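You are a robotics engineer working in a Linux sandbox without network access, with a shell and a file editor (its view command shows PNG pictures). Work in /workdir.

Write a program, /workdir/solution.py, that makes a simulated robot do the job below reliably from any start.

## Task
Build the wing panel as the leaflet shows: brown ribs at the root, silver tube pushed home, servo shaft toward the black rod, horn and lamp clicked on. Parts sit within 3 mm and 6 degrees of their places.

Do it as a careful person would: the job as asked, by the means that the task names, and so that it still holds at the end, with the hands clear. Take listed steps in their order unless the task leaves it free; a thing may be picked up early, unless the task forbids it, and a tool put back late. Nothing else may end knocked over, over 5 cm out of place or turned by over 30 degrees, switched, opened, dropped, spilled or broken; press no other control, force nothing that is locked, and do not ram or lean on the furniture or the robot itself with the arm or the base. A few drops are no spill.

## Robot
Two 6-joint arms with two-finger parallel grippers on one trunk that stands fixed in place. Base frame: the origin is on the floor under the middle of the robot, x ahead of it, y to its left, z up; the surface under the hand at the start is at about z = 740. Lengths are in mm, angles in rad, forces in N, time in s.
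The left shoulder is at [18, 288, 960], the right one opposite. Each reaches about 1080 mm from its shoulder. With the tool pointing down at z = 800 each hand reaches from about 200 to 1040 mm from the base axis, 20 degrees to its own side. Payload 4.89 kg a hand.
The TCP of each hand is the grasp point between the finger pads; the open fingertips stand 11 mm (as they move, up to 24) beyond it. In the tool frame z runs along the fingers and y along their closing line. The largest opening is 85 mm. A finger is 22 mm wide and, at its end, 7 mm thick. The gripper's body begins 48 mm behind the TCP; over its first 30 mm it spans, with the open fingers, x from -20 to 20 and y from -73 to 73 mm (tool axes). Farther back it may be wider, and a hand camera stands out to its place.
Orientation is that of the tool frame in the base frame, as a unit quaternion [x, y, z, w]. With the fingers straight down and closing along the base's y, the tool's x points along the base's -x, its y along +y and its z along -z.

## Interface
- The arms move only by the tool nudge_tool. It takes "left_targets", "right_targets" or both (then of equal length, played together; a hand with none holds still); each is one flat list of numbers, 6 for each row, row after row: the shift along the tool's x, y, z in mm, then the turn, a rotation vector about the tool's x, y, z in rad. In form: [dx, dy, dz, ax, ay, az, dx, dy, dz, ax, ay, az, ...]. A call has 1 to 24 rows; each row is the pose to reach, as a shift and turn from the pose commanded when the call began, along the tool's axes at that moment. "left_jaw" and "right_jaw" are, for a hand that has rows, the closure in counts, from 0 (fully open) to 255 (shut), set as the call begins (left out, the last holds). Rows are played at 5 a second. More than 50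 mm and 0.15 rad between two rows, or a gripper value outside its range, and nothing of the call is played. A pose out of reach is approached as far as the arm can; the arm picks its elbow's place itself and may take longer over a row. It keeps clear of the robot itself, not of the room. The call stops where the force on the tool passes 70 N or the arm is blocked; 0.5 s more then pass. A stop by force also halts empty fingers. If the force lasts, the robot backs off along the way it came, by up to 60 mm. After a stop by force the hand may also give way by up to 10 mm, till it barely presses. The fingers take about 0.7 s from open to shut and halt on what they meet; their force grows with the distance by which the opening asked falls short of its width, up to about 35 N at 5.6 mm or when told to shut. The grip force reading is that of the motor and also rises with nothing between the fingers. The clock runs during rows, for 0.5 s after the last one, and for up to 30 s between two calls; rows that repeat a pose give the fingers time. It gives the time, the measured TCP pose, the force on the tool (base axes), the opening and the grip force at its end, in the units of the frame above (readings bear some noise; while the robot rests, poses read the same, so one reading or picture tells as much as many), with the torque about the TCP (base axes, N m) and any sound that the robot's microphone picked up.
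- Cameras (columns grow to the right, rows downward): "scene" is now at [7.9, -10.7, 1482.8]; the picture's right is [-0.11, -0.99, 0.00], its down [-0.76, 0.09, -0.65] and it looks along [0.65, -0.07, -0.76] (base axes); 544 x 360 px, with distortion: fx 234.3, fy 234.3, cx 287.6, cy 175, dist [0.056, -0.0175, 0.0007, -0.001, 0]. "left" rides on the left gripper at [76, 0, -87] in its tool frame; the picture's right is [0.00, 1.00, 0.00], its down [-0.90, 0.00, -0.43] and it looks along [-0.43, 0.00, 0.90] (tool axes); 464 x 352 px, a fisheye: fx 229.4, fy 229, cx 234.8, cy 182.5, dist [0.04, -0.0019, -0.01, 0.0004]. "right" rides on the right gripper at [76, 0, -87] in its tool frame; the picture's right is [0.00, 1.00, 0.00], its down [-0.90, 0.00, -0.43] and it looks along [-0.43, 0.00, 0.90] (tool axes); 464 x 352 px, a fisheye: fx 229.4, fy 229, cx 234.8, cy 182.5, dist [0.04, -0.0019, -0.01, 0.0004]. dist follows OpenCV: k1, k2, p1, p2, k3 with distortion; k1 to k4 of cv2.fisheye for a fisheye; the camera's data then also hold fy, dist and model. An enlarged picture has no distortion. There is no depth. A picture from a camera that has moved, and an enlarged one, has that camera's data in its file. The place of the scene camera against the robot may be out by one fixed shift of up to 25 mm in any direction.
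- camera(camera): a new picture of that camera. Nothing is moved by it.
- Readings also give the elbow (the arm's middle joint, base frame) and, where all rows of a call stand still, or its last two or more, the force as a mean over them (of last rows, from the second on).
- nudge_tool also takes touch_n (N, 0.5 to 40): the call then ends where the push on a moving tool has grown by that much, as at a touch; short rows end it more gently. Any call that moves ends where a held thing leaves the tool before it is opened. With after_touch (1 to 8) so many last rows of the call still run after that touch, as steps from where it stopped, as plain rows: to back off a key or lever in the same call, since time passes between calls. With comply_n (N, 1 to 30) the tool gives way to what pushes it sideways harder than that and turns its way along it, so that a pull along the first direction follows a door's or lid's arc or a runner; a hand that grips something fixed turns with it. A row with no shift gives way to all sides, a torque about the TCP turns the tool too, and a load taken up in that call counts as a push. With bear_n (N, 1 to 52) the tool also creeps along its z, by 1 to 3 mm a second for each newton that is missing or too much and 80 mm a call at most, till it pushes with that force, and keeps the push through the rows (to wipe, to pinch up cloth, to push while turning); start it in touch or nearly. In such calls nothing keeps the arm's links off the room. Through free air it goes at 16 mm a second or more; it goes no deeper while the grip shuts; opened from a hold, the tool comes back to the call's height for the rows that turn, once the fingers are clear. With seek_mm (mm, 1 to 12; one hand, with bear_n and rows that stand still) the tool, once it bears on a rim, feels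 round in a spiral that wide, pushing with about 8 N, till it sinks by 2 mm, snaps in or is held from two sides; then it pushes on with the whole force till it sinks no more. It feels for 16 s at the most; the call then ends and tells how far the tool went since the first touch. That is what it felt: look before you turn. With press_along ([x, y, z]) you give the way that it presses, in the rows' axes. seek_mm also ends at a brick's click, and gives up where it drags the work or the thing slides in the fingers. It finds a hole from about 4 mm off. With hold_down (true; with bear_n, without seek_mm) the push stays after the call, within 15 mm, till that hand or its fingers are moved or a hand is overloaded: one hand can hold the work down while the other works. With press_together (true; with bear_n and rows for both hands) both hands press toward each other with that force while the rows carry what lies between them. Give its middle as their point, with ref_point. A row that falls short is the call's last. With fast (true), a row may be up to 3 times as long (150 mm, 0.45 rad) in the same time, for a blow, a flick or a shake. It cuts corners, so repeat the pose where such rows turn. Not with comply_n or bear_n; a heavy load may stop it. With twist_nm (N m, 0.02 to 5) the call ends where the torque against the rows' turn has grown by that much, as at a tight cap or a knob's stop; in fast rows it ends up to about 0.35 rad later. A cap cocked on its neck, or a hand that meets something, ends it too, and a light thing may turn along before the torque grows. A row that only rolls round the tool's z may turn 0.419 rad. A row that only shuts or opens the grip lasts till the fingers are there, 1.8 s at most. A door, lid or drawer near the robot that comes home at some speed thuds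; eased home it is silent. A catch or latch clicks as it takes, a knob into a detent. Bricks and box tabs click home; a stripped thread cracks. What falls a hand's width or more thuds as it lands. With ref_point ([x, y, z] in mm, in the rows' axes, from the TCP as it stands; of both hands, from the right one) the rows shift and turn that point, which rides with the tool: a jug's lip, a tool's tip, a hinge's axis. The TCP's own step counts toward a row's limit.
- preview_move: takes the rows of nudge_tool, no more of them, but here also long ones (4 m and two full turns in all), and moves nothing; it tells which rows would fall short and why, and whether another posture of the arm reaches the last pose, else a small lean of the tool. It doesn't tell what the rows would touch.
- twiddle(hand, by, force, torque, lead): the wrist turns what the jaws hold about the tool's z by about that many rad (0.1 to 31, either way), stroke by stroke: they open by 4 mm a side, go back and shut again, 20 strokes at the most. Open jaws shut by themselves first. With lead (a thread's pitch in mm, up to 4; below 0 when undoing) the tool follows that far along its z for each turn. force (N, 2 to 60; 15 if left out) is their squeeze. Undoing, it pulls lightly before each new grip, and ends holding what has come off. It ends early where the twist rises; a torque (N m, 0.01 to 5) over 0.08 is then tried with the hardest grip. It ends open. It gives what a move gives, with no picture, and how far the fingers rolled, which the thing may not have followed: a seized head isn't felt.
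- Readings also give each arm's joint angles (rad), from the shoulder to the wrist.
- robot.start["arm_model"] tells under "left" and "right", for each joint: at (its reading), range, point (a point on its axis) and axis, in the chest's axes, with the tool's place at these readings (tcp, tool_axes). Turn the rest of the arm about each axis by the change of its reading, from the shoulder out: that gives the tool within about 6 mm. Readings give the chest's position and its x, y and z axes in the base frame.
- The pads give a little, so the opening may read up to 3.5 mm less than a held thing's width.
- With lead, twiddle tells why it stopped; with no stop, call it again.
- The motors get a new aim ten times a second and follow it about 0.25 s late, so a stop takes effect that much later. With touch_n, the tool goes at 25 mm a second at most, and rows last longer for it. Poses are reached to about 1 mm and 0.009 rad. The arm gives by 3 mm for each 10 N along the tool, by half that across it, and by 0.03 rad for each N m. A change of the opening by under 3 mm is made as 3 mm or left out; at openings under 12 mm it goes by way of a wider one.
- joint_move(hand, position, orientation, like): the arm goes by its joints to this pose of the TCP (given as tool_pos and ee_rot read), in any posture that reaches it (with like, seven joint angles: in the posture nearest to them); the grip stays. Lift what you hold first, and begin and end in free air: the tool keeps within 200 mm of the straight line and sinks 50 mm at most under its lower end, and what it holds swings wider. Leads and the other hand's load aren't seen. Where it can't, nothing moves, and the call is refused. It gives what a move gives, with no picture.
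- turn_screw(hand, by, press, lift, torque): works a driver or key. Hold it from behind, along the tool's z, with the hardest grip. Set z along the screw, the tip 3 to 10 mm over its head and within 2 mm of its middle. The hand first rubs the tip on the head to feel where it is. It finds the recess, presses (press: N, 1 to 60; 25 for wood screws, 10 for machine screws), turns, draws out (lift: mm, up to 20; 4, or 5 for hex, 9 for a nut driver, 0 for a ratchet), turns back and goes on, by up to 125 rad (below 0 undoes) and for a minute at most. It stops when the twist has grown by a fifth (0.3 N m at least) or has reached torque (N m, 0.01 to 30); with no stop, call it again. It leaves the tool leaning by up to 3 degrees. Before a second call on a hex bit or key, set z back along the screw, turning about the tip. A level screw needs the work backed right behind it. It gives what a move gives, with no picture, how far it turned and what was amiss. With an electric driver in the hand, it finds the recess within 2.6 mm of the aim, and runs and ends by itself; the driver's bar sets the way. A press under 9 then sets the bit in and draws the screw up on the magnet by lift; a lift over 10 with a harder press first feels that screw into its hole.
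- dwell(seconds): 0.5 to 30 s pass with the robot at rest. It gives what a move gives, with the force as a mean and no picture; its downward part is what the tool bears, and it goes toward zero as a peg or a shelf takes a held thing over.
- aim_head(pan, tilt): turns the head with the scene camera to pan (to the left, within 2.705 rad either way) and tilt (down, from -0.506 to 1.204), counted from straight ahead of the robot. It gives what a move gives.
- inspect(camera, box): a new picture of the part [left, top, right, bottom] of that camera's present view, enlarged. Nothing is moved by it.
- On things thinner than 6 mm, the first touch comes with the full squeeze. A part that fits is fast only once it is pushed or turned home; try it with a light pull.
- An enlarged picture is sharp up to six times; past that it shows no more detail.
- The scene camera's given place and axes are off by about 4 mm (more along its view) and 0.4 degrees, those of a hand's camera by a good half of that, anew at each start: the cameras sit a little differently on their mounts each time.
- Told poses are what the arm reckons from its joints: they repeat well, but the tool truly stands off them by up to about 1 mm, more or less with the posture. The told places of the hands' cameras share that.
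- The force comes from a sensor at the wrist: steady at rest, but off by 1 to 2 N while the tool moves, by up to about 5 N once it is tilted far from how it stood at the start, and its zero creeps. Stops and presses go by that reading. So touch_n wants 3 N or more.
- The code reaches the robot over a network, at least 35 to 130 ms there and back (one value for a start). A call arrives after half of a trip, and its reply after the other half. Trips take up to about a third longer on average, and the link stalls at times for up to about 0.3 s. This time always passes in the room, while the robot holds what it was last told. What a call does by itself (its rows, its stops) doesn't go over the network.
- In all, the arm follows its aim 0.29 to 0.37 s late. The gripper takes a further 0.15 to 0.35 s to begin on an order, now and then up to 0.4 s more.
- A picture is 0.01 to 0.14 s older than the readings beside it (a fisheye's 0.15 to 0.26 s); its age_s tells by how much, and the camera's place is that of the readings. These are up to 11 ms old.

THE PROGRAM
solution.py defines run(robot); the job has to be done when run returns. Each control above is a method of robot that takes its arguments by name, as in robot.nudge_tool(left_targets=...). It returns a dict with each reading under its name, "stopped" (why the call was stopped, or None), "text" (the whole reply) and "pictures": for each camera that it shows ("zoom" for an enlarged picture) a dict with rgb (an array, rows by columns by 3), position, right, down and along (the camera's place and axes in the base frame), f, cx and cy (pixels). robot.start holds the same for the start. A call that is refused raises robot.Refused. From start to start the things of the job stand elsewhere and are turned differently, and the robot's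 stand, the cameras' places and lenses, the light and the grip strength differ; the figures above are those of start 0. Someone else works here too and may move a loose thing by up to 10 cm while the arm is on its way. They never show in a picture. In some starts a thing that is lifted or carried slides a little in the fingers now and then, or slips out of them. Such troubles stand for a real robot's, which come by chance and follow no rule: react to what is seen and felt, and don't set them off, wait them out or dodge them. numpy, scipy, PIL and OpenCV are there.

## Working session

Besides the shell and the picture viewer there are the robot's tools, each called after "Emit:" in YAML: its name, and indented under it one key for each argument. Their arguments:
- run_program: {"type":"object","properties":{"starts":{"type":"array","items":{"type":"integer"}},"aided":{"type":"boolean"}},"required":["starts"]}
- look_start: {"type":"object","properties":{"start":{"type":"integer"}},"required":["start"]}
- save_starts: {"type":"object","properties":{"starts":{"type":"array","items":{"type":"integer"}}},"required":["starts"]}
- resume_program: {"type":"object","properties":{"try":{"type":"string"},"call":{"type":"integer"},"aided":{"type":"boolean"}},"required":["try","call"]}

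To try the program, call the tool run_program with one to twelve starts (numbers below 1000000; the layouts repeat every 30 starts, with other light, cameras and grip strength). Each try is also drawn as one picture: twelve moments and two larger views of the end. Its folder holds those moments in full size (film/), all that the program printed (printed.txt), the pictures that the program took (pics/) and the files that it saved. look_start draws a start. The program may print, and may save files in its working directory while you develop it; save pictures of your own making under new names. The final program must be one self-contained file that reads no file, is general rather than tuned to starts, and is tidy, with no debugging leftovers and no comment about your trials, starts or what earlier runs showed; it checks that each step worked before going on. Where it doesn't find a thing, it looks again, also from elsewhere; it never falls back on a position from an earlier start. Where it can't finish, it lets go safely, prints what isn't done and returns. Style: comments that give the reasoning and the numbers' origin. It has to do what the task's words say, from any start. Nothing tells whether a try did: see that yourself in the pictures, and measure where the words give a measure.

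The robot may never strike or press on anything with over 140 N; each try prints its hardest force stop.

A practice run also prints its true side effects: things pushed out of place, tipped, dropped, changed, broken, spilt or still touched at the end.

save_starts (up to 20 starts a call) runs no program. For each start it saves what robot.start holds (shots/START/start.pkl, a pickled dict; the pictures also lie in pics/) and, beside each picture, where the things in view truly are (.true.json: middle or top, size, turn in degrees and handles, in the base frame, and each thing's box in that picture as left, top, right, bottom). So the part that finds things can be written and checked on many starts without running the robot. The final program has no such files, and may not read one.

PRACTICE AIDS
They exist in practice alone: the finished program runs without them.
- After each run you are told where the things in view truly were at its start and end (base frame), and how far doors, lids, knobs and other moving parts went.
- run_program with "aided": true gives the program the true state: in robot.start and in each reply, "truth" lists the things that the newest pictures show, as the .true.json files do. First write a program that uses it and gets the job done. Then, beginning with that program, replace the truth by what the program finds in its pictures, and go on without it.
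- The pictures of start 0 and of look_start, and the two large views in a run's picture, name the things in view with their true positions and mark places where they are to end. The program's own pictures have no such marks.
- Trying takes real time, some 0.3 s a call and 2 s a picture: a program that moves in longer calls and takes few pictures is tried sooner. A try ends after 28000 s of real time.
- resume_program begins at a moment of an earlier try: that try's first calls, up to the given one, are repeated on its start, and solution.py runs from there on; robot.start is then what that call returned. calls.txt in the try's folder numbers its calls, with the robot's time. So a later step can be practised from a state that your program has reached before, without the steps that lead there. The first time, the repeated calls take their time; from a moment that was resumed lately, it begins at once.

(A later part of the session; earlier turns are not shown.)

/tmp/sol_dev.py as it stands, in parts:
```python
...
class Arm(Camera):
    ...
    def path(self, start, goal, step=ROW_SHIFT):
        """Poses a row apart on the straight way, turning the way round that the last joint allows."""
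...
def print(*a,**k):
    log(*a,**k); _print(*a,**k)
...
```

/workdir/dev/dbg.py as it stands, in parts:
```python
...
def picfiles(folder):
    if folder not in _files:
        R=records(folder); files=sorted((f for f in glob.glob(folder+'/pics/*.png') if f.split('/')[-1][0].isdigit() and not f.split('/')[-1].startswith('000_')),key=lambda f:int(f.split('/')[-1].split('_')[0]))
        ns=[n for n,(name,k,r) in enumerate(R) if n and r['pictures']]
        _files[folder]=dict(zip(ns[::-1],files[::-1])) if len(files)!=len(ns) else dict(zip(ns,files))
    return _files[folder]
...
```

```bash
cd /workdir && grep -n "==" runs/023_start9/log.txt | tail -5; awk '/== servo mount/,0' runs/023_start9/log.txt | cut -c1-190 | head -120; ls runs/023_start9 runs/023_start9/film
```

```text
236:== silver tube call 409 t 489.2
257:== servo mount call 454 t 584.3
270:== servo call 478 t 614.6
283:== lamp call 504 t 650.1
295:== horn call 530 t 686.1
== servo mount call 454 t 584.3
     ways [0.62, 0.53]
   sight [-1.2  -0.33  0.06 -0.   -0.05  0.  ] 0.62
   grasp left [0. 0. 9.] dir [ 0.  0. -1.] w 23.2 lean 0.0 roll -0.36 cost 0.0 call 461
   closed 23.3 miss [-0.04 -0.15 -0.29 -0.01  0.03 -0.17] force [0.0, -0.3, 0.7]
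     near 0.46 [ 1.08  0.25  0.69  0.   -0.   -0.01] far 0.46 [ 1.11  0.24  0.72  0.   -0.   -0.01]
     near 0.36 [ 0.1  -0.5  -0.06  0.01 -0.02 -0.08] far 0.38 [ 0.53 -0.5  -0.5  -0.    0.05 -0.09]
   held [ 0.1  -0.5  -0.06  0.01 -0.02 -0.08] 0.36 jig [667.88 114.66 739.32] call 471
   spars [ 0.21 -0.   -0.   -0.   -0.    0.  ]
   feel [0. 0.] [-0.02 -0.    0.64 -0.08  0.19 -0.38] [0.2, -0.4, 1.1] stopped in row 14 (left hand): the force on the tool changed by as much as was asked; the commanded pose now lies on th
     near 0.45 [ 0.01  0.22  0.07 -0.   -0.    0.02] far 0.45 [ 0.03  0.23  0.1  -0.   -0.    0.01]
     near 0.54 [ 0.16 -0.1   0.05 -0.03 -0.13 -0.39] far 0.53 [ 0.07 -0.12  0.38 -0.16 -0.3  -0.38]
   placed [ 0.16 -0.1   0.05 -0.03 -0.13 -0.39] 0.54
== servo call 478 t 614.6
     ways [0.45, 0.45, 0.29, 0.24, 0.28, 0.28, 0.28, 0.45]
   sight [ 1.05  0.96 -0.03 -0.    0.02 -0.24] 0.45
   grasp left [-3.  0. 25.] dir [ 0.  0. -1.] w 13.3 lean 0.0 roll 2.67 cost 0.3 call 485
   closed 13.7 miss [-0.12  0.02  0.32  0.15  0.07 -0.04] force [0.1, -0.4, 0.3]
     near 0.46 [-0.11 -0.32 -0.14  0.   -0.   -0.01] far 0.46 [-0.1  -0.32 -0.13  0.   -0.   -0.01]
     near 0.38 [-1.27 -0.09 -0.18 -0.04  0.08  0.01] far 0.26 [-4.37 -0.15  0.54 -0.   -9.77  0.13]
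   held [-1.27 -0.09 -0.18 -0.04  0.08  0.01] 0.38 jig [667.78 114.56 739.26] call 497
   base [ 0.08 -0.05  0.   -0.01  0.07  0.07]
   feel [0. 0.] [ 0.12 -0.06  0.69 -0.1   0.19  0.15] [0.0, -0.4, 1.3] stopped in row 18 (left hand): the force on the tool changed by as much as was asked; the commanded pose now lies on th
     near 0.42 [-0.1   0.24  0.11 -0.   -0.    0.02] far 0.42 [-0.09  0.26  0.07  0.   -0.    0.01]
     near 0.52 [-0.11 -0.71  0.01  0.01  0.1   0.03] far 0.55 [-3.23 -0.23  3.26  0.81  3.05 -0.51]
   placed [-0.11 -0.71  0.01  0.01  0.1   0.03] 0.52
== lamp call 504 t 650.1
     ways [0.65, 0.65, 0.65, 0.64, 0.65, 0.66, 0.65, 0.65]
   sight [-0.11  0.35 -0.02  0.01  0.   -3.56] 0.65
   grasp right [0. 0. 5.] dir [ 0.  0. -1.] w 13.0 lean 0.0 roll -0.05 cost 1.0 call 513
   closed 12.6 miss [-0.28 -0.1  -0.59 -0.16 -0.11 -0.25] force [0.3, 0.0, -0.4]
     near 0.41 [-0.05  0.17  0.22  0.   -0.    0.  ] far 0.41 [-0.02  0.19  0.21  0.   -0.    0.  ]
     near 0.41 [ 0.61  0.26  0.02 -0.01 -0.02 -0.01] far 0.38 [ 1.58  0.29 -1.1  -0.   -1.08 -0.  ]
   held [ 0.61  0.26  0.02 -0.01 -0.02 -0.01] 0.41 jig [668.6  115.03 739.16] call 523
   base [ 0.37 -0.05 -0.01  0.05  0.06  0.45]
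   feel [0. 0.] [ 0.37  0.43  0.73 -0.02  0.15 -0.11] [0.5, 0.0, 0.3] stopped in row 9 (right hand): the force on the tool changed by as much as was asked; the commanded pose now lies on the
   press 12 [0.63 0.44 0.63] [0.6, -0.1, 1.0] 
   press 18 [ 0.54  0.14 -0.57] [0.6, 0.1, 0.7] heard: snap
== horn call 530 t 686.1
     ways [0.55, 0.55, 0.33, 0.37, 0.28, 0.37, 0.34, 0.39]
   sight [ 1.38 -0.39 -0.01  0.    0.01  2.09] 0.55
   grasp left [0.  0.  4.5] dir [ 0.  0. -1.] w 11.0 lean 0.0 roll 1.12 cost 1.4 call 539
   closed 10.7 miss [ 0.33 -0.1   0.1  -0.16 -0.03  0.02] force [-0.1, -0.2, 0.5]
     near 0.48 [ 0.19  0.07  0.1  -0.    0.   -0.04] far 0.48 [ 0.18  0.06  0.11 -0.    0.   -0.04]
     near 0.33 [-0.89 -0.13  0.13  0.01 -0.   -0.13] far 0.39 [-9.23  0.08 -2.46  0.02 23.81  0.06]
   held [-9.23  0.08 -2.46  0.02 23.81  0.06] 0.39 jig [667.86 114.87 739.47] call 550
   base [-0.38  0.04  0.01 -0.01 -0.06 -0.12]
     near 0.47 [ 0.02  0.01 -0.44 -0.    0.   -0.02] far 0.46 [ 0.02  0.02 -0.48 -0.    0.   -0.02]
     near 0.41 [-0.34  0.05 -0.11  0.    0.01  0.01] far 0.42 [  1.8   -0.14  -2.6   -0.02 -10.6    0.01]
   held [-0.34  0.05 -0.11  0.    0.01  0.01] 0.41 jig [667.88 114.89 739.02] call 553
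   base [ 0.36  0.01 -0.01 -0.01  0.14 -0.26]
   feel [0. 1.] [ 0.02  0.32  2.53  0.2   0.02 -0.17] [1.1, -0.3, 1.5] stopped in row 8 (left hand): the force on the tool changed by as much as was asked; the commanded pose now lies on the
   press 12 [ 0.44 -0.27  2.43] [1.5, -0.2, 2.1] 
   press 18 [ 1.74 -0.88 -2.47] [0.7, -0.4, 2.8] 
   press 24 [ 2.94 -1.67 -3.07] [-0.5, 0.9, 18.3] 
   press 30 [ 3.04 -1.87 -3.17] [-0.2, 0.4, 18.1] 
     near 0.45 [-0.04  0.08  0.27 -0.    0.    0.02] far 0.45 [-0.04  0.09  0.29 -0.    0.    0.01]
     near 0.33 [-0.38 -0.42 -0.09  0.03  0.01 -0.13] far 0.46 [ 4.29 -0.52  3.61  0.    5.77 -0.02]
   held [ 4.29 -0.52  3.61  0.    5.77 -0.02] 0.46 jig [667.84 114.97 739.29] call 563
   base [ 0.27 -0.04  0.01  0.04  0.08  0.29]
     near 0.47 [ 0.18 -0.2  -0.17 -0.    0.   -0.03] far 0.47 [ 0.16 -0.21 -0.17 -0.    0.   -0.03]
     near 0.47 [-0.07  0.04 -0.02 -0.02 -0.    0.05] far 0.47 [ 0.    0.04  0.52 -0.02 -0.74  0.05]
   held [-0.07  0.04 -0.02 -0.02 -0.    0.05] 0.47 jig [668.02 114.76 739.12] call 566
   base [ 0.03 -0.08  0.01  0.03  0.12  0.22]
   feel [-2.  1.] [ 1.5  -0.65  1.83 -0.32 -1.14 -0.17] [1.4, -0.8, 1.9] stopped in row 8 (left hand): the force on the tool changed by as much as was asked; the commanded pose now lies on t
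   press 12 [ 1.6  -0.89 -0.57] [1.4, -1.5, 3.8] 
   press 18 [ 1.7  -1.29 -2.37] [-2.6, -0.4, 19.6] 
   press 24 [ 1.7  -1.29 -2.37] [-2.4, -0.3, 19.7] 
   press 30 [ 1.6  -1.29 -2.37] [-1.3, -0.2, 19.8] 
     near 0.47 [-0.02  0.03  0.06 -0.    0.    0.03] far 0.47 [-0.03  0.03  0.07 -0.    0.    0.03]
     near 0.42 [-0.21  0.16 -0.03 -0.04  0.01  0.1 ] far 0.42 [-0.14  0.09  1.34 -0.09  0.35  0.17]
   held [-0.21  0.16 -0.03 -0.04  0.01  0.1 ] 0.42 jig [668.   114.79 739.17] call 576
   base [ 0.2  -0.26 -0.    0.06  0.08  0.13]
   feel [-2.  1.] [ 1.01 -0.28  0.75 -0.37 -1.31  0.03] [1.6, -0.5, 2.5] stopped in row 9 (left hand): the force on the tool changed by as much as was asked; the commanded pose now lies on t
   press 12 [ 1.23 -1.32 -0.67] [0.9, -0.4, 4.1] 
   press 18 [ 1.23 -1.42 -2.36] [-3.5, 0.5, 19.9] 
   press 24 [ 1.33 -1.62 -2.36] [-3.0, 0.1, 19.7] 
   press 30 [ 1.23 -1.72 -2.36] [-1.6, -0.3, 19.8] 
horn: the horn does not go home
   lay down [ 190.   -230.      2.43   -0.     -0.    -90.01] call 583
     near 0.48 [ 0.25  0.2  -0.24  0.   -0.   -0.01] far 0.48 [ 0.31  0.18 -0.28  0.   -0.   -0.01]
   spots [(0.4, array([ 181., -236.])), (1.1, array([ 122., -366.])), (2.9, array([104.,  29.])), (4.9, array([ -57., -116.])), (6.0, array([ 113., -985.])), (6.2, array([  223., -1054.]))]
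     near 0.33 [-0.35  0.21  0.01 -0.    0.    0.02] far 0.35 [-0.76  0.51  0.71 -0.    0.    0.01]
     fits [(1.06, 0.65), (1.0, 0.6), (1.0, 0.6), (0.98, 0.57), (0.98, 0.57)] cover 0.82 odd 0.0
   discover [ 181. -236.   15.] 0.65 (array([ 190.28, -239.58,    3.41]), array([-0.02, -0.93, -0.37]), array([ 0.26, -0.36,  0.89])) call 610
     ways [0.6, 0.52, 0.27, 0.33, 0.39, 0.32, 0.29, 0.45]
   sight [ 0.12  0.2   0.08  0.75  0.51 -1.81] 0.6
   drag right [ 190.62 -234.8    36.77] [ -0.82 -14.98   0.  ] call 614
   dragged [ -0.33 -13.23  -2.45] [0.2, 2.0, 4.7] None
     near 0.48 [ 0.08 -0.01 -0.04  0.   -0.   -0.  ] far 0.48 [ 0.06  0.01 -0.01  0.   -0.   -0.02]
   spots [(0.4, array([ 181., -250.])), (1.0, array([ 122., -366.])), (3.0, array([104.,  29.])), (4.9, array([ -57., -115.])), (5.8, array([ 113., -985.])), (6.0, array([  223., -1053.]))]
     near 0.55 [ 0.58  0.13  0.17  0.   -0.   -0.03] far 0.56 [ 0.89  0.07 -0.11  0.   -0.   -0.05]
     fits [(0.91, 0.5), (0.91, 0.5), (0.91, 0.5), (0.91, 0.5), (0.91, 0.5)] cover 0.7 odd 0.0
   discover [ 181. -250.   15.] 0.5 (array([ 188.3 , -251.57,    4.53]), array([-0.03, -1.  ,  0.  ]), array([-0.,  0.,  1.])) call 640
     ways [0.55, 0.55, 0.31, 0.28, 0.28, 0.31, 0.28, 0.35]
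   sight [-0.42 -0.22 -0.02  0.   -0.    1.56] 0.55
   grasp right [0.  0.  4.5] dir [ 0.  0. -1.] w 11.0 lean 0.0 roll 1.37 cost 1.3 call 649
   closed 10.7 miss [ 0.24 -0.18 -0.4   0.18  0.15 -0.01] force [0.8, -0.2, -0.4]
     near 0.49 [-0.47 -0.09  0.15 -0.   -0.   -0.03] far 0.49 [-0.47 -0.09  0.15 -0.   -0.   -0.03]
     near 0.48 [-0.38  0.31  0.   -0.01 -0.03  0.05] far 0.47 [-1.25  0.32 -1.17 -0.    0.34  0.03]
   held [-0.38  0.31  0.   -0.01 -0.03  0.05] 0.48 jig [668.13 114.94 739.31] call 659
   base [ 0.59 -0.89 -0.01  0.15  0.07  0.22]
   feel [0. 0.] [ 0.42  0.16  1.35 -0.32 -0.01 -0.23] [0.3, -0.7, 1.0] stopped in row 8 (right hand): the force on the tool changed by as much as was asked; the commanded pose now lies on th
   press 12 [0.62 0.5  1.15] [-0.1, -0.4, 2.5] 
   press 18 [ 0.02  0.6  -0.26] [-0.2, -0.5, 2.8] heard: snap
The wing panel is built.
runs/023_start9:
calls.txt
cases.pkl
film
film.png
log.txt
pics
printed.txt
rec.pkl
solution.py
state_100.pkl
state_124.pkl
state_148.pkl
state_172.pkl
state_196.pkl
state_220.pkl
state_244.pkl
state_268.pkl
state_302.pkl
state_343.pkl
state_377.pkl
state_40.pkl
state_409.pkl
state_454.pkl
state_478.pkl
state_504.pkl
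state_530.pkl
state_74.pkl

runs/023_start9/film:
00_0s.png
01_42s.png
02_83s.png
03_112s.png
04_155s.png
05_218s.png
06_304s.png
07_420s.png
08_577s.png
09_674s.png
10_790s.png
11_884s.png
```

```bash
cd /workdir && python dev/cases.py runs/023_start9 548 660 6 0.45 2>&1 | tail -3; cat dev/cases.py | head -60; grep -h "press" runs/02[0-3]_*/log.txt | grep -i heard | cut -c1-120 | head -40
```

```text
"""cases.py folder first last [cols] [scale] [tags]: draws the fits that a run made between those calls"""
import sys; sys.path.insert(0,'/workdir/dev')
from rp import *
def cases(S,folder,first=0,last=1e9,tags=None):
    f=open(folder+'/cases.pkl','rb'); files=picfiles(folder)
    while True:
        try: tag,ps,items,extra=S.restore(pickle.load(f),None)
        except EOFError: return
        if not first<=ps[-1][0]<=last or (tags and tag not in tags): continue
        pictures=[]
        for call,focal,centre,pose,mat,bl in ps:
            p=S.Picture(cv2.imread(files[call])[:,:,::-1].copy(),focal,centre,pose,mat); p.blockers=bl; p.call=call; p.mat=mat; pictures.append(p)
        yield tag,pictures,items,extra
def name(S,sh): return next(k for k,v in vars(S).items() if v is sh)
if __name__=='__main__':
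    S=devlib(); a=sys.argv; ims=[]; sc=float(a[5]) if len(a)>5 else 1
    for tag,pictures,items,extra in cases(S,a[1],int(a[2]),int(a[3]),a[6].split(',') if len(a)>6 else None):
        for p in pictures:
            im=None
            for (sh,T,bl),c in list(zip(items,((255,0,255),(0,255,255))))[::-1]: im=draw(S,p,sh,T,im,c,sc,bl)
            cv2.putText(im,f'{p.call} {tag}',(3,14),0,.5,(0,0,255),1); ims.append(im)
    tile(ims,int(a[4]) if len(a)>4 else 4)
   press 18 [ 0.31  0.22 -0.62] [-0.8, 0.2, 0.7] heard: snap
   press 12 [ 0.1  -0.62  1.88] [-0.1, 0.2, 0.7] heard: snap
   press 18 [ 0.71  0.26 -0.75] [0.2, 0.3, 1.4] heard: snap
   press 18 [ 0.54 -0.51  0.57] [-1.7, -0.2, 3.2] heard: snap
   press 18 [ 0.32  0.06 -2.28] [0.4, -0.1, 2.4] heard: snap
   press 18 [ 0.79 -0.73 -1.24] [1.5, 0.7, 2.4] heard: snap
   press 18 [ 0.7   0.24 -0.82] [0.4, 0.0, 2.0] heard: snap
   press 18 [-0.16  0.26 -0.9 ] [-0.1, 0.5, 0.1] heard: snap
   press 18 [ 1.01 -1.09 -0.85] [-0.2, 0.6, 4.8] heard: snap
   press 18 [ 0.24  0.23 -1.69] [0.2, -0.1, 0.9] heard: snap
   press 18 [ 0.71 -0.52 -1.86] [0.6, -1.0, 4.0] heard: snap
   press 12 [ 0.23 -0.14 -0.19] [-0.9, 0.5, -0.2] heard: snap
   press 18 [ 0.77 -0.6  -0.38] [-0.3, 0.1, 2.1] heard: snap
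   press 18 [ 0.54  0.14 -0.57] [0.6, 0.1, 0.7] heard: snap
   press 18 [ 0.02  0.6  -0.26] [-0.2, -0.5, 2.8] heard: snap
```

```bash
cd /workdir && cat dev/src/20_models.py
```

```text
# ------------------------------------------------------------------------------------------------ models
# All sizes were measured on close pictures of the kit; the places come from the leaflet's view from above.
# A part's frame has x along its length, y across it (the way the fingers close) and z up.

TABLE = 740.0                                   # height of the table in the base frame
SLOTS = (0, -45, -90, -135, -180, -250, -290)   # y of the rib slots, from the root
TIP_SLOT = -337
SADDLES = (-22, -158, -310)                     # y of the spar saddles and of the trailing edge's rests
BED = 30.0                                      # height of the combs, saddles and rests


def jig_solids():
    def post(middle, inner, outer, foot, top):
        side = math.copysign(1, inner)
        return [(middle + inner, foot), (middle + outer, foot), (middle + outer, top),
                (middle + inner + 1.4 * side, top), (middle + inner, top - 2.6)]

    solids = [box((-66, 144), (-372, 35), (0, 11.1)), prism_x(post(0, 12, 18, 11.1, 37.3), (-8, 8))]
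    for xs in ((-26, -14), (74, 86)):
        solids.append(box(xs, (-354.3, 16), (11.1, BED)))
        for side in (1, -1):
            solids += [prism_x(post(y, 2.3 * side, 8.4 * side, BED, 39.4), xs) for y in SLOTS]
            solids.append(prism_x(post(TIP_SLOT, 11.35 * side, 17.3 * side, BED, 39.4), xs))
    for y in SADDLES:
        ys = (y - 6, y + 6)
        solids += [box((-12, 12), ys, (11.1, BED)), box((108, 142), ys, (11.1, BED)),
                   prism_y(post(0, 135.3, 142, BED, 36.3), ys)]
        solids += [prism_y(post(0, 5.25 * side, 12 * side, BED, 36), ys) for side in (1, -1)]
    return solids


# The aerofoil of ribs and tip as (distance from the nose, height), and its notches as (from, to, floor).
FOIL_TOP = ((0, 9.2), (1.8, 13), (5, 16.6), (9.4, 19.4), (18.5, 22.9), (25, 25), (40, 27.3), (53.5, 28),
            (66.5, 28), (80, 27), (95, 25), (113.4, 21.3), (126.5, 18.7), (170, 6.4))
FOIL_BOTTOM = ((0, 9.2), (1.8, 5.7), (6, 3.2), (14, 1.2), (25, 0.3), (40, 0), (170, 0))
NOTCHES = ((10.7, 17.3, 15.2), (54.7, 65.3, 22), (114.7, 125.3, 14.3))
CHAMFER = 1.2


def foil_slice(start, end, floor=None, roof=None):
    """The outline of the aerofoil between two distances from the nose, with x from mid-chord."""
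    stops = sorted({start, end, *(c for c, _ in FOIL_TOP + FOIL_BOTTOM if start < c < end)})
    lower = [(c - 85, np.interp(c, *zip(*FOIL_BOTTOM)) if roof is None else roof) for c in stops]
    if floor is not None:
        return lower + [(start - 85, floor), (end - 85, floor)]
    inner = (start + CHAMFER * (start > 0), end - CHAMFER * (end < 170))
    tops = [*inner, *(c for c in stops if inner[0] < c < inner[1])]
    return (lower + [(c - 85, np.interp(c, *zip(*FOIL_TOP))) for c in tops]
            + [(c - 85, np.interp(c, *zip(*FOIL_TOP)) - 2) for c in (start, end) if 0 < c < 170])


def foil_solids(ys):
    bounds = [0, *(c for notch in NOTCHES for c in notch[:2]), 170]
    outlines = [foil_slice(start, end) for start, end in zip(bounds[::2], bounds[1::2])]
    # The main spar's notch has a twin from below, for the lower spar.
    outlines += [foil_slice(*notch, roof=6.2 if notch is NOTCHES[1] else None) for notch in NOTCHES]
    return [prism_y(outline, ys) for outline in outlines]


def tip_solids():
    whole = np.array(foil_slice(0, 170))
    outer = np.vstack([prism_y(whole, (-3.2,)), prism_y(whole * (1, 0.86), (-11,))])
    return foil_solids((-3.2, 11)) + [outer, lathe(((7.3, 22), (7.3, 28.1)), -0.8, 2),
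                                      lathe(((1.9, 28.1), (1.9, 32.5), (1.1, 34.2)), -0.8, 2, 12)]


def mount_solids():
    def wall(inner, outer, side):
        """In section, with the chamfer that leads the servo in."""
        return np.array([(inner, 0), (outer, 0), (outer, 12.4), (inner + 1.7, 12.4), (inner, 10.3)]) * (side, 1)

    solids = [box((-33, -21.1), (-11.6, 11.6), (12.4, 14.7)), box((24.4, 33), (-11.6, 11.6), (4.7, 7.1))]
    for side in (1, -1):
        solids += [box((19.4 * side, 24.4 * side), (-11.6, 11.6), (0, 12.4)),
                   prism_x(wall(7.2, 11.6, side), (-19.4, 19.4)), prism_y(wall(14.4, 19.4, side), (-7.2, 7.2))]
    return solids


SHAFT = -7.15   # x of the shaft on the servo
JIG = Shape(jig_solids(), 3.0)
COMBS = Shape(JIG.solids[1:], 3.0)   # the jig's blue parts
SPAR = Shape([box((-175, 175), (-5, 5), (0, 6))])
RIB = Shape(foil_solids((-2, 2)), 1.3)
TIP = Shape(tip_solids())
STRIP = Shape([prism_x(((-12.5, 0), (12.5, 0), (12.5, 2), (-12.5, 6.3)), (-168, 168))])
ROD = Shape([dowel(((3, -175), (3, 175)), 3)], 3.0)
# The tube's flanks mirror what lies under it, so only its upper part stands out.
GLEAM = Shape([dowel(((1.8, -92.5), (3, -89.2), (3, 89.2), (1.8, 92.5)), 5)])
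TUBE = Shape([dowel(((2.5, -92.5), (4, -89.2), (4, 89.2), (2.5, 92.5)), 4)], look=GLEAM)
MOUNT = Shape(mount_solids(), 1.5)
SERVO = Shape([box((-14, 14), (-6.65, 6.65), (0, 25.6)), box((-19.4, 19.4), (-6.65, 6.65), (18.6, 20.3)),
               lathe(((6.44, 25.6), (6.44, 29.6)), SHAFT), lathe(((2.6, 25.6), (2.6, 28.9)), 1.3, 0, 16),
               lathe(((2.44, 29.6), (2.44, 33.2), (1.7, 34.4)), SHAFT, 0, 16)], 1.0, (SHAFT, 0, 33))
HORN = Shape([lathe(((5.5, 0), (5.5, 9))), box((4, 22), (-3, 3), (6.9, 8.9))], 1.0)
LAMP = Shape([lathe(((6.5, 0), (6.5, 10), (5.3, 12.5), (3.2, 15), (1, 16)))], 1.0)

# What the parts come in, and the leaflet, which leans back by 30 degrees from its foot at x = 0.
RACK_BASE = box((-57, 66), (-105, 105), (0, 5))
RACK_SLOTS = [frame(0, y, 5) for y in range(90, -91, -30)]
RACK = Shape([RACK_BASE] + [carry(slot, box((x - 6, x + 6), (2.8 * side, 6.7 * side), (0, 6)))
                            for slot, x, side in product(RACK_SLOTS, (-45, 55), (1, -1))], 3.0)
FULL_RACK = Shape([RACK_BASE] + [carry(slot, solid) for slot in RACK_SLOTS for solid in RIB.solids], 3.0)
SPAR_TRAY = Shape([box((-104, 104), (-50, 50), (0, 4))]
                  + [box((x - 4, x + 4), (-50, 50), (4, 18)) for x in (-100, 100)], 4.0)
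LONG_TRAY = Shape([box((-74, 74), (-52, 60), (0, 4))]
                  + [box((x - 5, x + 5), (-52, 60), (4, 18)) for x in (-69, 69)], 4.0)
TRAY_HEIGHT = 14.0
LEAFLET = Shape([prism_y(((0, 2), (150, 262), (200, 0), (3, 0)), (-212, 212))], 6.0)
LEAFLET_FOOT = Shape([box((0, 50), (-212, 212), (0, 2))], 6.0)


# ------------------------------------------------------------------------------------------------- grips

DOWN = np.diag([-1.0, 1.0, -1.0, 1.0])      # the tool with its fingers down, closing along y, its camera toward -x
PAD = 11.0                                  # half the width of a finger
ACROSS, LENGTHWISE, EDGEWISE = np.eye(4), frame(yaw=math.pi / 2), turn(x=math.pi / 2)   # closing along y, x, z


def fingertip(width):
    """How far the fingers reach beyond the TCP at that opening; they swing on 57 mm links."""
    return math.sqrt(57 ** 2 - (width / 2 - 6.3) ** 2) - 32.8


# The joints at the forearm's end fit into a ball of 70 mm radius.
FOREARM_END = Shape([lathe(((30, -70), (70, -30), (70, 30), (30, 70)), sides=8)], 10.0)


@lru_cache(None)
def gripper(width, whole=True):
    """The gripper at that opening, in the tool's frame: body, palm and fingers; whole, with camera and wrist."""
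    half, tip = width / 2, fingertip(width)
    solids = [box((-38, 38), (-42, 42), (-150, -70)), box((-20, 20), (-30, 30), (-70, -48))]
    solids += [box((38, 98), (-24, 24), (-125, -72)), lathe(((60, -150), (60, -300)), sides=8)] * whole
    for side in (1, -1):
        link = ((half + 7.5, tip - 6), (half + 16.5, tip - 16), (half + 20, tip - 40), (half + 7.5, tip - 40))
        knuckle = ((half + 2, tip - 38), (half + 24, tip - 38), (max(half + 31, 58), -62), (max(half + 31, 58), -78),
                   (8, -78))
        solids += [box((-PAD, PAD), (half * side, (half + 7.5) * side), (tip - 38, tip)),
                   prism_x(np.array(link) * (side, 1), (-8, 8)), prism_x(np.array(knuckle) * (side, 1), (-20, 20))]
    return Shape(solids, 4.0)


@dataclass(frozen=True, eq=False)
class Grip:
    tool: np.ndarray        # the tool's pose in the part's frame
    contact: np.ndarray     # the place between the pads, in the tool's frame; the part can pivot about its y
    width: float
    cost: float             # about 1 for each thing that makes the grip less sure
    fitting: bool           # whether the part can go into the wing with it


def grips(shape, closing, places, leans, depths, fitting=False, offsets=(0,), camera_sides=(0, math.pi), doubt=0.0):
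    """Grips on the places (x, z) of a shape, the first place being the best.

    The tool leans about the closing line, and the place lies so deep between the pads and so far off their middle."""
    found = []
    for (rank, (x, z)), lean, side, depth, offset in product(enumerate(places), leans, camera_sides, depths, offsets):
        contact = frame(x, 0, z) @ closing
        tips = contact @ turn(y=lean) @ frame(yaw=side) @ DOWN @ frame(offset, 0, depth)
        points = carry(inv(tips), np.vstack([shape.points, shape.skin[0]]))
        between = points[(abs(points[:, 0]) < PAD) & (points[:, 2] < 0) & (points[:, 2] > -38), 1]
        width = np.ptp(between)
        tool = tips @ frame(0, between.min() + width / 2, -fingertip(width))
        cost = doubt + 0.3 * rank + 3 * (1 / depth - 1 / depths[0]) + abs(offset) / 6
        found.append(Grip(tool, inv(tool) @ contact, width, cost, fitting))
    return found


@dataclass(frozen=True, eq=False)
class Kind:
    """What there is to know about one sort of part."""
    name: str
    shape: Shape
    colour: str
    shelf: float                        # the height at which it is laid out
    grips: list
    likenesses: tuple = (np.eye(4),)    # turns after which it is the same part
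    axis: tuple = None                  # a point and the direction of the line that it is round about

    @property
    def fitting_grips(self):
        return [grip for grip in self.grips if grip.fitting]

    @cached_property
    def rests(self):
        """The part on the table, upright and on either side."""
        sides = [self.shape.settle(turn(x=angle)) for angle in (math.pi / 2, -math.pi / 2)]
        return [np.eye(4), *(shifted(side, carry(side, self.shape.middle) * (-1, -1, 0)) for side in sides)]

    def plain(self, pose):
        """Of the poses that look the same, the most upright; a round part is turned till its y is level."""
        if self.axis:
            point, direction = carry(pose, self.axis[0]), pose[:3, :3] @ self.axis[1]
            level = np.cross(UP, direction)
            if norm(level) > 0.1:
                pose = pivoted(pose, point, direction * math.atan2(np.cross(pose[:3, 1], level) @ direction,
                                                                   pose[:3, 1] @ level))
        return min((pose @ likeness for likeness in self.likenesses), key=lambda pose: round(slant(pose), 3))


def at(xs, z):
    return [(x, z) for x in xs]


def rolled(angle, z):
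    return frame(z=z) @ turn(x=angle) @ frame(z=-z)


# With its fitting grips a part is taken as it is laid out. The others set it right after a fall: a long part is
# handed to the other hand, and a small one turns by a quarter as the tool swings from one side to the other.
STEEP = (0, -0.2, 0.2, -0.4, 0.4)
EITHER_FACE = (0, -0.35, 0.35, math.pi, math.pi - 0.35, math.pi + 0.35)
ALL_ROUND = np.arange(24) * math.tau / 24
CORNERS = (0, -5, 5, -8.5, 8.5)     # close to the table, a leaning tool gets at a small part only with a corner
END_FOR_END = (np.eye(4), frame(yaw=math.pi))
GAPS = (6.5, 51.5, -51)             # where the fingers on a long part pass between ribs, saddles and rests
ANYWHERE = (0, 30, -30, 60, -60, 90, -90, 120, -120, 150, -150)


def foil_grips(shape, z, depths):
    """By the faces, or by top and bottom, preferably where those run nearly parallel."""
    return (grips(shape, ACROSS, at((0, -10, 10, 25, -30, 40, -48), z), STEEP, (9, 5), True)
            + grips(shape, ACROSS, at((-25, 0, 25, -50, 50), 10), (-0.7, 0.7, *EITHER_FACE[3:]), (7, 1))
            + grips(shape, EDGEWISE, at((-25, -10, -42, 12, 42, -58, 58), 10), EITHER_FACE, depths))


def small_grips(shape, z, lengthwise_place):
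    """From all round, with either closing line that lets the part turn upright."""
    return (grips(shape, ACROSS, [(0, z)], ALL_ROUND, (5, 2.7), offsets=CORNERS)
            + grips(shape, LENGTHWISE, [lengthwise_place], ALL_ROUND, (5, 2.7), offsets=CORNERS))


SPRUCE_SPAR = Kind('spar', SPAR, 'spruce', TRAY_HEIGHT,
                   grips(SPAR, ACROSS, at(GAPS, 3), STEEP, (4.5, 2.5, 1.2), True)
                   + grips(SPAR, ACROSS, at(ANYWHERE, 3), (0, -0.6, 0.6), (4.5, 2))
                   + grips(SPAR, EDGEWISE, at(ANYWHERE, 3), (0,), (6, 3.5)),
                   tuple(end @ rolled(angle, 3) for angle in (0, math.pi) for end in END_FOR_END))
BROWN_RIB = Kind('brown rib', RIB, 'brown', 5.0, foil_grips(RIB, 19, (7, 3, 1.2)))
BALSA_RIB = replace(BROWN_RIB, name='balsa rib', colour='balsa')
WING_TIP = Kind('wing tip', TIP, 'white', 0.0, foil_grips(TIP, 17, (8, 3)))
EDGE_STRIP = Kind('trailing edge', STRIP, 'balsa', TRAY_HEIGHT,
                  grips(STRIP, ACROSS, at((-44.5, 46, -20, 20), 2), STEEP, (4, 1.4), True)
                  + grips(STRIP, ACROSS, at(ANYWHERE, 2), (0, -0.6, 0.6, math.pi), (4, 1.4))
                  + grips(STRIP, EDGEWISE, at(ANYWHERE, 2), (0, math.pi), (8,)))
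CARBON_ROD = Kind('black rod', ROD, 'black', TRAY_HEIGHT,
                  grips(ROD, ACROSS, at(GAPS, 3), STEEP, (4, 2.2), True)
                  + grips(ROD, ACROSS, at(ANYWHERE, 3), (0, -0.6, 0.6), (4, 2.2)),
                  END_FOR_END, ((0, 0, 3), (1, 0, 0)))
# The tube is taken by the end that stays outside the wing: best with the tool leaning back so far that the hand's
# camera sees the other end and the hole that it has to enter, else upright.
SILVER_TUBE = Kind('silver tube', TUBE, 'silver', TRAY_HEIGHT,
                   grips(TUBE, ACROSS, at((82, 85), 4), (0.8,), (5,), True, camera_sides=(0,))
                   + grips(TUBE, ACROSS, at((85, 88), 4), (0, 0.2), (5, 3), True, camera_sides=(0,), doubt=5)
                   + grips(TUBE, ACROSS, at(ANYWHERE[:5], 4), (0, -0.6, 0.6), (5, 3)),
                   END_FOR_END, (GLEAM.middle, (1, 0, 0)))
SERVO_MOUNT = Kind('servo mount', MOUNT, 'orange', 0.0,
                   grips(MOUNT, ACROSS, at((0, -8, 8), 9), STEEP, (6,), True) + small_grips(MOUNT, 7, (0, 10)))
# The servo is taken above the mount's rim.
AILERON_SERVO = Kind('servo', SERVO, 'grey', 0.0,
                     grips(SERVO, ACROSS, at((-3, -7, 3), 25), STEEP, (3.5,), True) + small_grips(SERVO, 19.5, (0, 19.5)))
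SERVO_HORN = Kind('horn', HORN, 'white', 0.0,
                  grips(HORN, ACROSS, at((0,), 4.5), STEEP, (2.7,), True, (0, -4, 4, -7, 7))
                  + small_grips(HORN, 4.5, (0, 7.9)))
RED_LAMP = Kind('lamp', LAMP, 'red', 0.0,
                grips(LAMP, ACROSS, at((0,), 5), STEEP, (3,), True, (0, -5, 5))
                + grips(LAMP, ACROSS, at((0,), 6), ALL_ROUND, (2.7, 1.5), offsets=CORNERS),
                tuple(frame(yaw=angle) for angle in ALL_ROUND[::2]), ((0, 0, 0), (0, 0, 1)))
```

```bash
cd /workdir && python - <<'E'
import sys; sys.path.insert(0,'dev')
from rp import *
f=picfiles('runs/023_start9')
ks=[k for k in sorted(f) if 548<=k<=577 or 657<=k<=660]
print(ks)
ims=[]
for k in ks:
    im=cv2.imread(f[k]); 
    print(k,im.shape,f[k].split('/')[-1])
E
grep -n "^55[0-9]\|^56[0-9]" runs/023_start9/calls.txt | cut -c1-140 | head -24; cat dev/rp.py | head -80
```

```text
[549, 550, 552, 553, 562, 563, 565, 566, 575, 576, 658, 659]
549 (464, 464, 3) 597_zoom.png
550 (464, 464, 3) 598_zoom.png
552 (464, 464, 3) 600_zoom.png
553 (464, 464, 3) 601_zoom.png
562 (464, 464, 3) 610_zoom.png
563 (464, 464, 3) 611_zoom.png
565 (464, 464, 3) 613_zoom.png
566 (464, 464, 3) 614_zoom.png
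575 (464, 464, 3) 623_zoom.png
576 (464, 464, 3) 624_zoom.png
658 (464, 464, 3) 709_zoom.png
659 (464, 464, 3) 710_zoom.png
550:550 715.0 s inspect
551:551 716.9 s nudge_tool
552:552 717.0 s inspect
553:553 717.0 s inspect
554:554 718.4 s nudge_tool
555:555 720.4 s nudge_tool
556:556 722.4 s nudge_tool
557:557 725.2 s nudge_tool
558:558 727.5 s nudge_tool
559:559 728.5 s nudge_tool
560:560 729.5 s nudge_tool
561:561 730.5 s nudge_tool
562:562 730.6 s inspect
563:563 730.6 s inspect
564:564 732.0 s nudge_tool
565:565 732.0 s inspect
566:566 732.0 s inspect
567:567 733.4 s nudge_tool
568:568 735.6 s nudge_tool
569:569 738.0 s nudge_tool
"""rp.py folder state_call upto [cols] [scale] [tags]: replays a part of a run with the present code, drawing the fits"""
import sys,os,glob,importlib.util; sys.path.insert(0,'/workdir/dev')
from dbg import *
def devlib():
    src=''.join(open(f).read() for f in sorted(glob.glob('/workdir/dev/src/[0-9]*.py')))+open('/workdir/dev/hooks.py').read()
    open('/tmp/sol_dev.py','w').write(src); sys.path.insert(0,'/tmp')
    import sol_dev; sol_dev.log=sol_dev.print=print; return sol_dev
def load(S,folder,call,upto=None,base=0):
    r=Replay(folder,upto); r.n=call-base
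    b=S.restore(open(f'{folder}/state_{call}.pkl','rb').read(),r); return b
if __name__=='__main__':
    S=devlib(); folder=sys.argv[1]; call=int(sys.argv[2]); upto=int(sys.argv[3]); cols=int(sys.argv[4]) if len(sys.argv)>4 else 4
    sc=float(sys.argv[5]) if len(sys.argv)>5 else 1; tags=sys.argv[6].split(',') if len(sys.argv)>6 else None
    base=min(int(f.split('_')[-1][:-4]) for f in glob.glob(folder+'/state_*.pkl')); base=base if records(folder)[0][2].get('clock',0)>1 else 0
    b=load(S,folder,call,upto-base,base); ims=[]
    def show(n,tag,pictures,items):
        if tags and tag not in tags: return
        for p in pictures:
            im=None
            for (sh,T,bl),c in zip(items,((255,0,255),(0,255,255))): im=draw(S,p,sh,T,im,c,sc,bl)
            cv2.putText(im,f'{b.link.robot.n+base} {tag}',(3,14),0,.5,(0,0,255),1); ims.append(im)
    S.SHOW[0]=show
    try: b.build()
    except (End,S.Trouble) as e: print(e)
    if ims: tile(ims,cols)
```

```bash
cd /workdir && cat dev/src/40_robot.py
```

```text
# ------------------------------------------------------------------------------------------------- robot

JAW_WIDTHS = ((0, 255), (8.8, 230), (15, 210), (25.2, 180), (38.8, 140), (58.4, 80), (85.2, 0))   # (mm, counts)
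ROW_SHIFT, ROW_TURN, ROWS = 45.0, 0.135, 24     # a little under the limits of a row, and the rows of a call


class Trouble(Exception):
    """A step didn't work out."""


class Link:
    """The robot, with its latest readings."""

    def __init__(self, robot):
        self.robot, self.reply = robot, robot.start
        self.heard = ''

    def call(self, control, **arguments):
        try:
            reply = getattr(self.robot, control)(**arguments)
        except self.robot.Refused as refusal:
            raise Trouble(f'{control} was refused: {refusal}') from refusal
        self.reply = {**self.reply, **reply}
        self.heard += ' '.join(line for line in reply['text'].splitlines() if line.startswith('heard'))
        return reply


def camera_pose(data):
    pose = frame(*data['position'])
    pose[:3, :3] = Rotation.from_matrix(np.c_[data['right'], data['down'], data['along']]).as_matrix()
    return pose


class Camera:
    """A camera that gives enlarged pictures, posed in the jig's frame."""

    def __init__(self, link, name):
        self.link, self.name = link, name
        self.data = link.robot.start['pictures'][name]
        self.size = np.array(np.shape(self.data['rgb'])[1::-1])
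        self.jig = frame(z=TABLE)       # the jig in the base frame, as it appears to this camera
        self.mount = np.eye(4)          # how the camera truly sits against its told pose
        self.mat = MAT

    def raw_pixels(self, slopes):
        """Where rays with these slopes (x/z, y/z) lie in the distorted picture; the leading terms will do."""
        radius, k = norm(slopes, axis=1, keepdims=True) + 1e-9, self.data['dist']
        angle = np.arctan(radius) if self.data['model'] == 'fisheye' else np.minimum(radius, 1.4)
        bent = angle * (1 + k[0] * angle ** 2 + k[1] * angle ** 4)
        return (self.data['cx'], self.data['cy']) + self.data['f'] * slopes / radius * bent

    def enlarge(self, slopes, aspect):
        """An enlarged picture that takes in those rays, as far as the camera sees them."""
        at = self.raw_pixels(slopes).clip(0, self.size)
        shape = np.array([aspect, 1.0])
        # Past six times an enlarged picture shows no more, and a very wide one wastes its pixels on the corners.
        size = np.clip((np.ptp(at, axis=0) / shape).max(), self.size[0] / 6 / aspect + 1, 250) * shape
        corner = ((at.min(0) + at.max(0) - size) / 2).clip(0, self.size - size - 1)
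        reply = self.link.call('inspect', camera=self.name, box=[int(v) for v in (*corner, *(corner + size))])
        return reply['pictures']['zoom']

    def picture(self, rgb, focal, centre, told):
        mat = mat_colour(rgb)
        self.mat = self.mat if mat is None else mat
        picture = Picture(rgb, focal, centre, inv(self.jig) @ told @ self.mount, self.mat)
        picture.told = told
        return picture

    def slopes(self, points, told):
        seen = carry(inv(inv(self.jig) @ told @ self.mount), points)
        return seen[:, :2] / np.maximum(seen[:, 2:], 1.0)

    def shoot(self, points, told, aspect):
        zoom = self.enlarge(self.slopes(points, told), aspect)
        return self.picture(np.asarray(zoom['rgb']), zoom['f'], (zoom['cx'], zoom['cy']), camera_pose(zoom))


class Head(Camera):
    TILE = np.array([0.56, 0.36])   # slopes spanned by one tile of a panorama: about a pixel per mm on the table

    def __init__(self, link):
        super().__init__(link, 'scene')
        self.told = camera_pose(self.data)

    def aim(self, point):
        x, y, z = carry(self.jig, point) - self.told[:3, 3]
        self.link.call('aim_head', pan=math.atan2(y, x), tilt=math.atan2(-z, math.hypot(x, y)))
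        self.told = camera_pose(self.link.call('camera', camera=self.name)['pictures'][self.name])

    def look(self, points):
        return self.shoot(points, self.told, self.size[0] / self.size[1])

    def panorama(self, points):
        """One sharp picture of a wide area. Its tiles share eye and axes, so they join by scale and shift alone."""
        slopes = self.slopes(points, self.told)
        low, span = slopes.min(0), np.ptp(slopes, axis=0)
        counts = np.ceil(span / (0.94 * self.TILE)).astype(int)
        focal = self.size[0] / self.TILE[0]
        size = (span * focal).astype(int)
        total, weights = np.zeros((size[1], size[0], 3), np.float32), np.zeros((size[1], size[0], 1), np.float32)
        for cell in np.ndindex(*counts):
            middle = low + (np.array(cell) + 0.5) * span / counts
            zoom = self.enlarge(middle + 0.53 * span / counts * [(-1, -1), (-1, 1), (1, -1), (1, 1)],
                                self.size[0] / self.size[1])
            rgb, scale = np.asarray(zoom['rgb'], np.float32), focal / zoom['f']
            placing = np.c_[scale * np.eye(2), -low * focal - scale * np.array([zoom['cx'], zoom['cy']])]
            weight = cv2.warpAffine(np.pad(np.ones(np.array(rgb.shape[:2]) - 4), 2), placing, size)[..., None]
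            total += weight * cv2.warpAffine(rgb, placing, size, flags=cv2.INTER_CUBIC)
            weights += weight
        rgb = (total / np.maximum(weights, 1e-6)).clip(0, 255).astype(np.uint8)
        return self.picture(rgb, focal, -low * focal, camera_pose(zoom))


def swing_and_yaw(tool):
    """Splits the tool's orientation into its lean from upright (a level rotation vector) and its yaw."""
    swing = arc(-UP, tool[:3, 2])
    upright = turn(*-swing) @ tool @ DOWN
    return swing, math.atan2(upright[1, 0], upright[0, 0])


Posture = namedtuple('Posture', 'spare heading roll forearm')


class Arm(Camera):
    """An arm with its gripper and camera. Its poses are the TCP's, in the jig's frame."""

    def __init__(self, link, name):
        super().__init__(link, name)
        self.side = 1 if name == 'left' else -1
        self.camera_in_tool = inv(self.told) @ camera_pose(self.data)
        # The arm waits high and to its own side, out of the head's view and the other arm's way.
        self.parking = frame(480, 620 * self.side, 1080, 0.3 * self.side) @ DOWN
        self.aim = self.told    # the commanded pose, from which rows count; in the base frame
        self.held = None        # the thing in the fingers
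        self.grip = None        # how they hold it

    def reading(self, name):
        return self.link.reply[f'{self.name}_{name}']

    @property
    def told(self):
        pose = frame(*self.reading('tool_pos'))
        pose[:3, :3] = Rotation.from_quat(self.reading('ee_rot')).as_matrix()
        return pose

    @property
    def tool(self):
        return inv(self.jig) @ self.told

    @property
    def width(self):
        return self.reading('width')

    @property
    def body(self):
        """The gripper as something that blocks a view."""
        return gripper(round(max(self.width, 0)), False), self.tool, 0.8

    @property
    def load(self):
        """The pose of the held thing."""
        return self.tool @ inv(self.grip.tool)

    def posture(self, tool):
        """The arm at that pose: mm of reach to spare, the heading of its plane, the last joint's angle, and the
        place of the forearm's end.

        From the arm's model: the shoulder's axes cross at (60, 420, 960), the wrist is 242 mm behind the TCP and
        133 mm beside the arm's plane, a 100 mm link leads to it, and the two long links span 817 mm."""
        pose = self.jig @ tool
        across, _, along = pose[:3, :3].T
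        shoulder = np.array([60, 420 * self.side, 960])
        wrist = pose[:3, 3] - 242 * along - shoulder
        heading = math.atan2(wrist[1], wrist[0]) + self.side * math.asin(133 / max(norm(wrist[:2]), 133))
        ahead = np.array([math.cos(heading), math.sin(heading), 0])
        link = unit(UP * (along @ ahead) - ahead * along[2])
        end = wrist - 100 * link
        roll = math.atan2(-link @ pose[:3, 1], -link @ across)
        return Posture(817 - math.hypot(end @ ahead, end[2]), heading, roll, carry(inv(self.jig), shoulder + end))

    def reaches(self, tool):
        """The last joint ends at 3.05 rad."""
        posture = self.posture(tool)
        return posture.spare > 6 and abs(posture.roll) < 2.95

    def strain(self, tool):
        """A cost, from 0 to about 1, for poses near the ends of the arm's range."""
        posture = self.posture(tool)
        return 0.1 * abs(posture.roll) + 5 * max(0, abs(posture.roll) - 2.75) + max(0, 1 - posture.spare / 30)

    def pulled_in(self, tool):
        """The pose, shifted toward the shoulder as far as the reach calls for."""
        while self.posture(tool).spare < 8:
            heading = self.posture(tool).heading
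            tool = frame(-5 * math.cos(heading), -5 * math.sin(heading)) @ tool
        return tool

    def path(self, start, goal, step=ROW_SHIFT):
        """Poses a row apart on the straight way, turning the way round that the last joint allows."""
        ends = []
        for pose in (start, goal):
            swing, yaw = swing_and_yaw(pose)
            _, heading, roll, _ = self.posture(pose)
            ends.append(np.r_[pose[:3, 3], swing, heading + roll + wrap(yaw - heading - roll)])
        change = ends[1] - ends[0]
        count = max(1, math.ceil(max(norm(change[:3]) / step, (norm(change[3:6]) + abs(change[6])) / ROW_TURN)))
        return [twist(v[:6]) @ frame(yaw=v[6]) @ DOWN for v in np.linspace(*ends, count + 1)[1:]]

    def play(self, poses, opening=None, **options):
        """One call of rows."""
        start, end = self.aim, self.jig @ poses[-1]
        options[f'{self.name}_targets'] = [float(v) for pose in poses for v in untwist(inv(start) @ self.jig @ pose)]
        if opening is not None:
            options[f'{self.name}_jaw'] = int(np.interp(opening, *zip(*JAW_WIDTHS)))
        reply = self.link.call('nudge_tool', **options)
        if not reply['stopped'] and 'bear_n' not in options:
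            self.aim = end
        elif "on the row's line" in reply['text']:
            way = unit((end - start)[:3, 3])
            self.aim = frame(*way * (way @ (self.told - end)[:3, 3])) @ end
        else:
            self.aim = self.told
        return reply

    def resync(self):
        """Commands the present pose outright, in free air.

        After a stop the commanded pose is known only as finely as the readings, and a long way magnifies that.
        With it known, the arm is off by no more than half of its steps, which are 1 mm and 0.01 rad."""
        self.aim = self.told
        self.link.call('joint_move', hand=self.name, position=self.aim[:3, 3].tolist(),
                       orientation=Rotation.from_matrix(self.aim[:3, :3]).as_quat().tolist(),
                       like=self.reading('joint angles'))

    def follow(self, poses, opening=None, **options):
        """Plays the poses and comes to rest at the last; tells whether something stopped the arm on the way."""
        poses = poses + poses[-1:]
        for first in range(0, len(poses), ROWS - 2):
            stopped = self.play(poses[first:first + ROWS - 2], opening, **options)['stopped']
            if self.held and ('left the tool' in (stopped or '') or self.width < 1.5):
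                part, self.held = self.held, None
                log('   DROP at', untwist(self.load) * DEG, 'width', self.width, 'call', self.link.robot.n)  #DEV
                part.lose(self.load)
                raise Trouble(f'the {part.kind.name} slipped out of the fingers')
            if stopped:
                return True
        return False

    def move(self, goal, opening=None):
        """Goes through free air to the goal."""
        if self.follow(self.path(inv(self.jig) @ self.aim, goal), opening):
            raise Trouble(f'the {self.name} arm was stopped: {self.link.reply["stopped"]}')
        if norm((self.tool - goal)[:3, 3]) > 12:
            raise Trouble(f'the {self.name} arm fell short')

    def feel(self, goal, force, step):
        """Goes to the goal by steps of that length, unless it meets that force first; tells whether it did."""
        return self.follow(self.path(inv(self.jig) @ self.aim, goal, step), touch_n=force)

    def back_off(self, distance):
        self.move(self.pulled_in(self.tool @ frame(z=-distance)))

    def set_fingers(self, opening):
        self.play([self.tool], opening)
        self.play([self.tool])

    def look(self, points):
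        picture = self.shoot(points, self.told @ self.camera_in_tool, 1.0)
        picture.blockers.append(self.body)
        return picture
```

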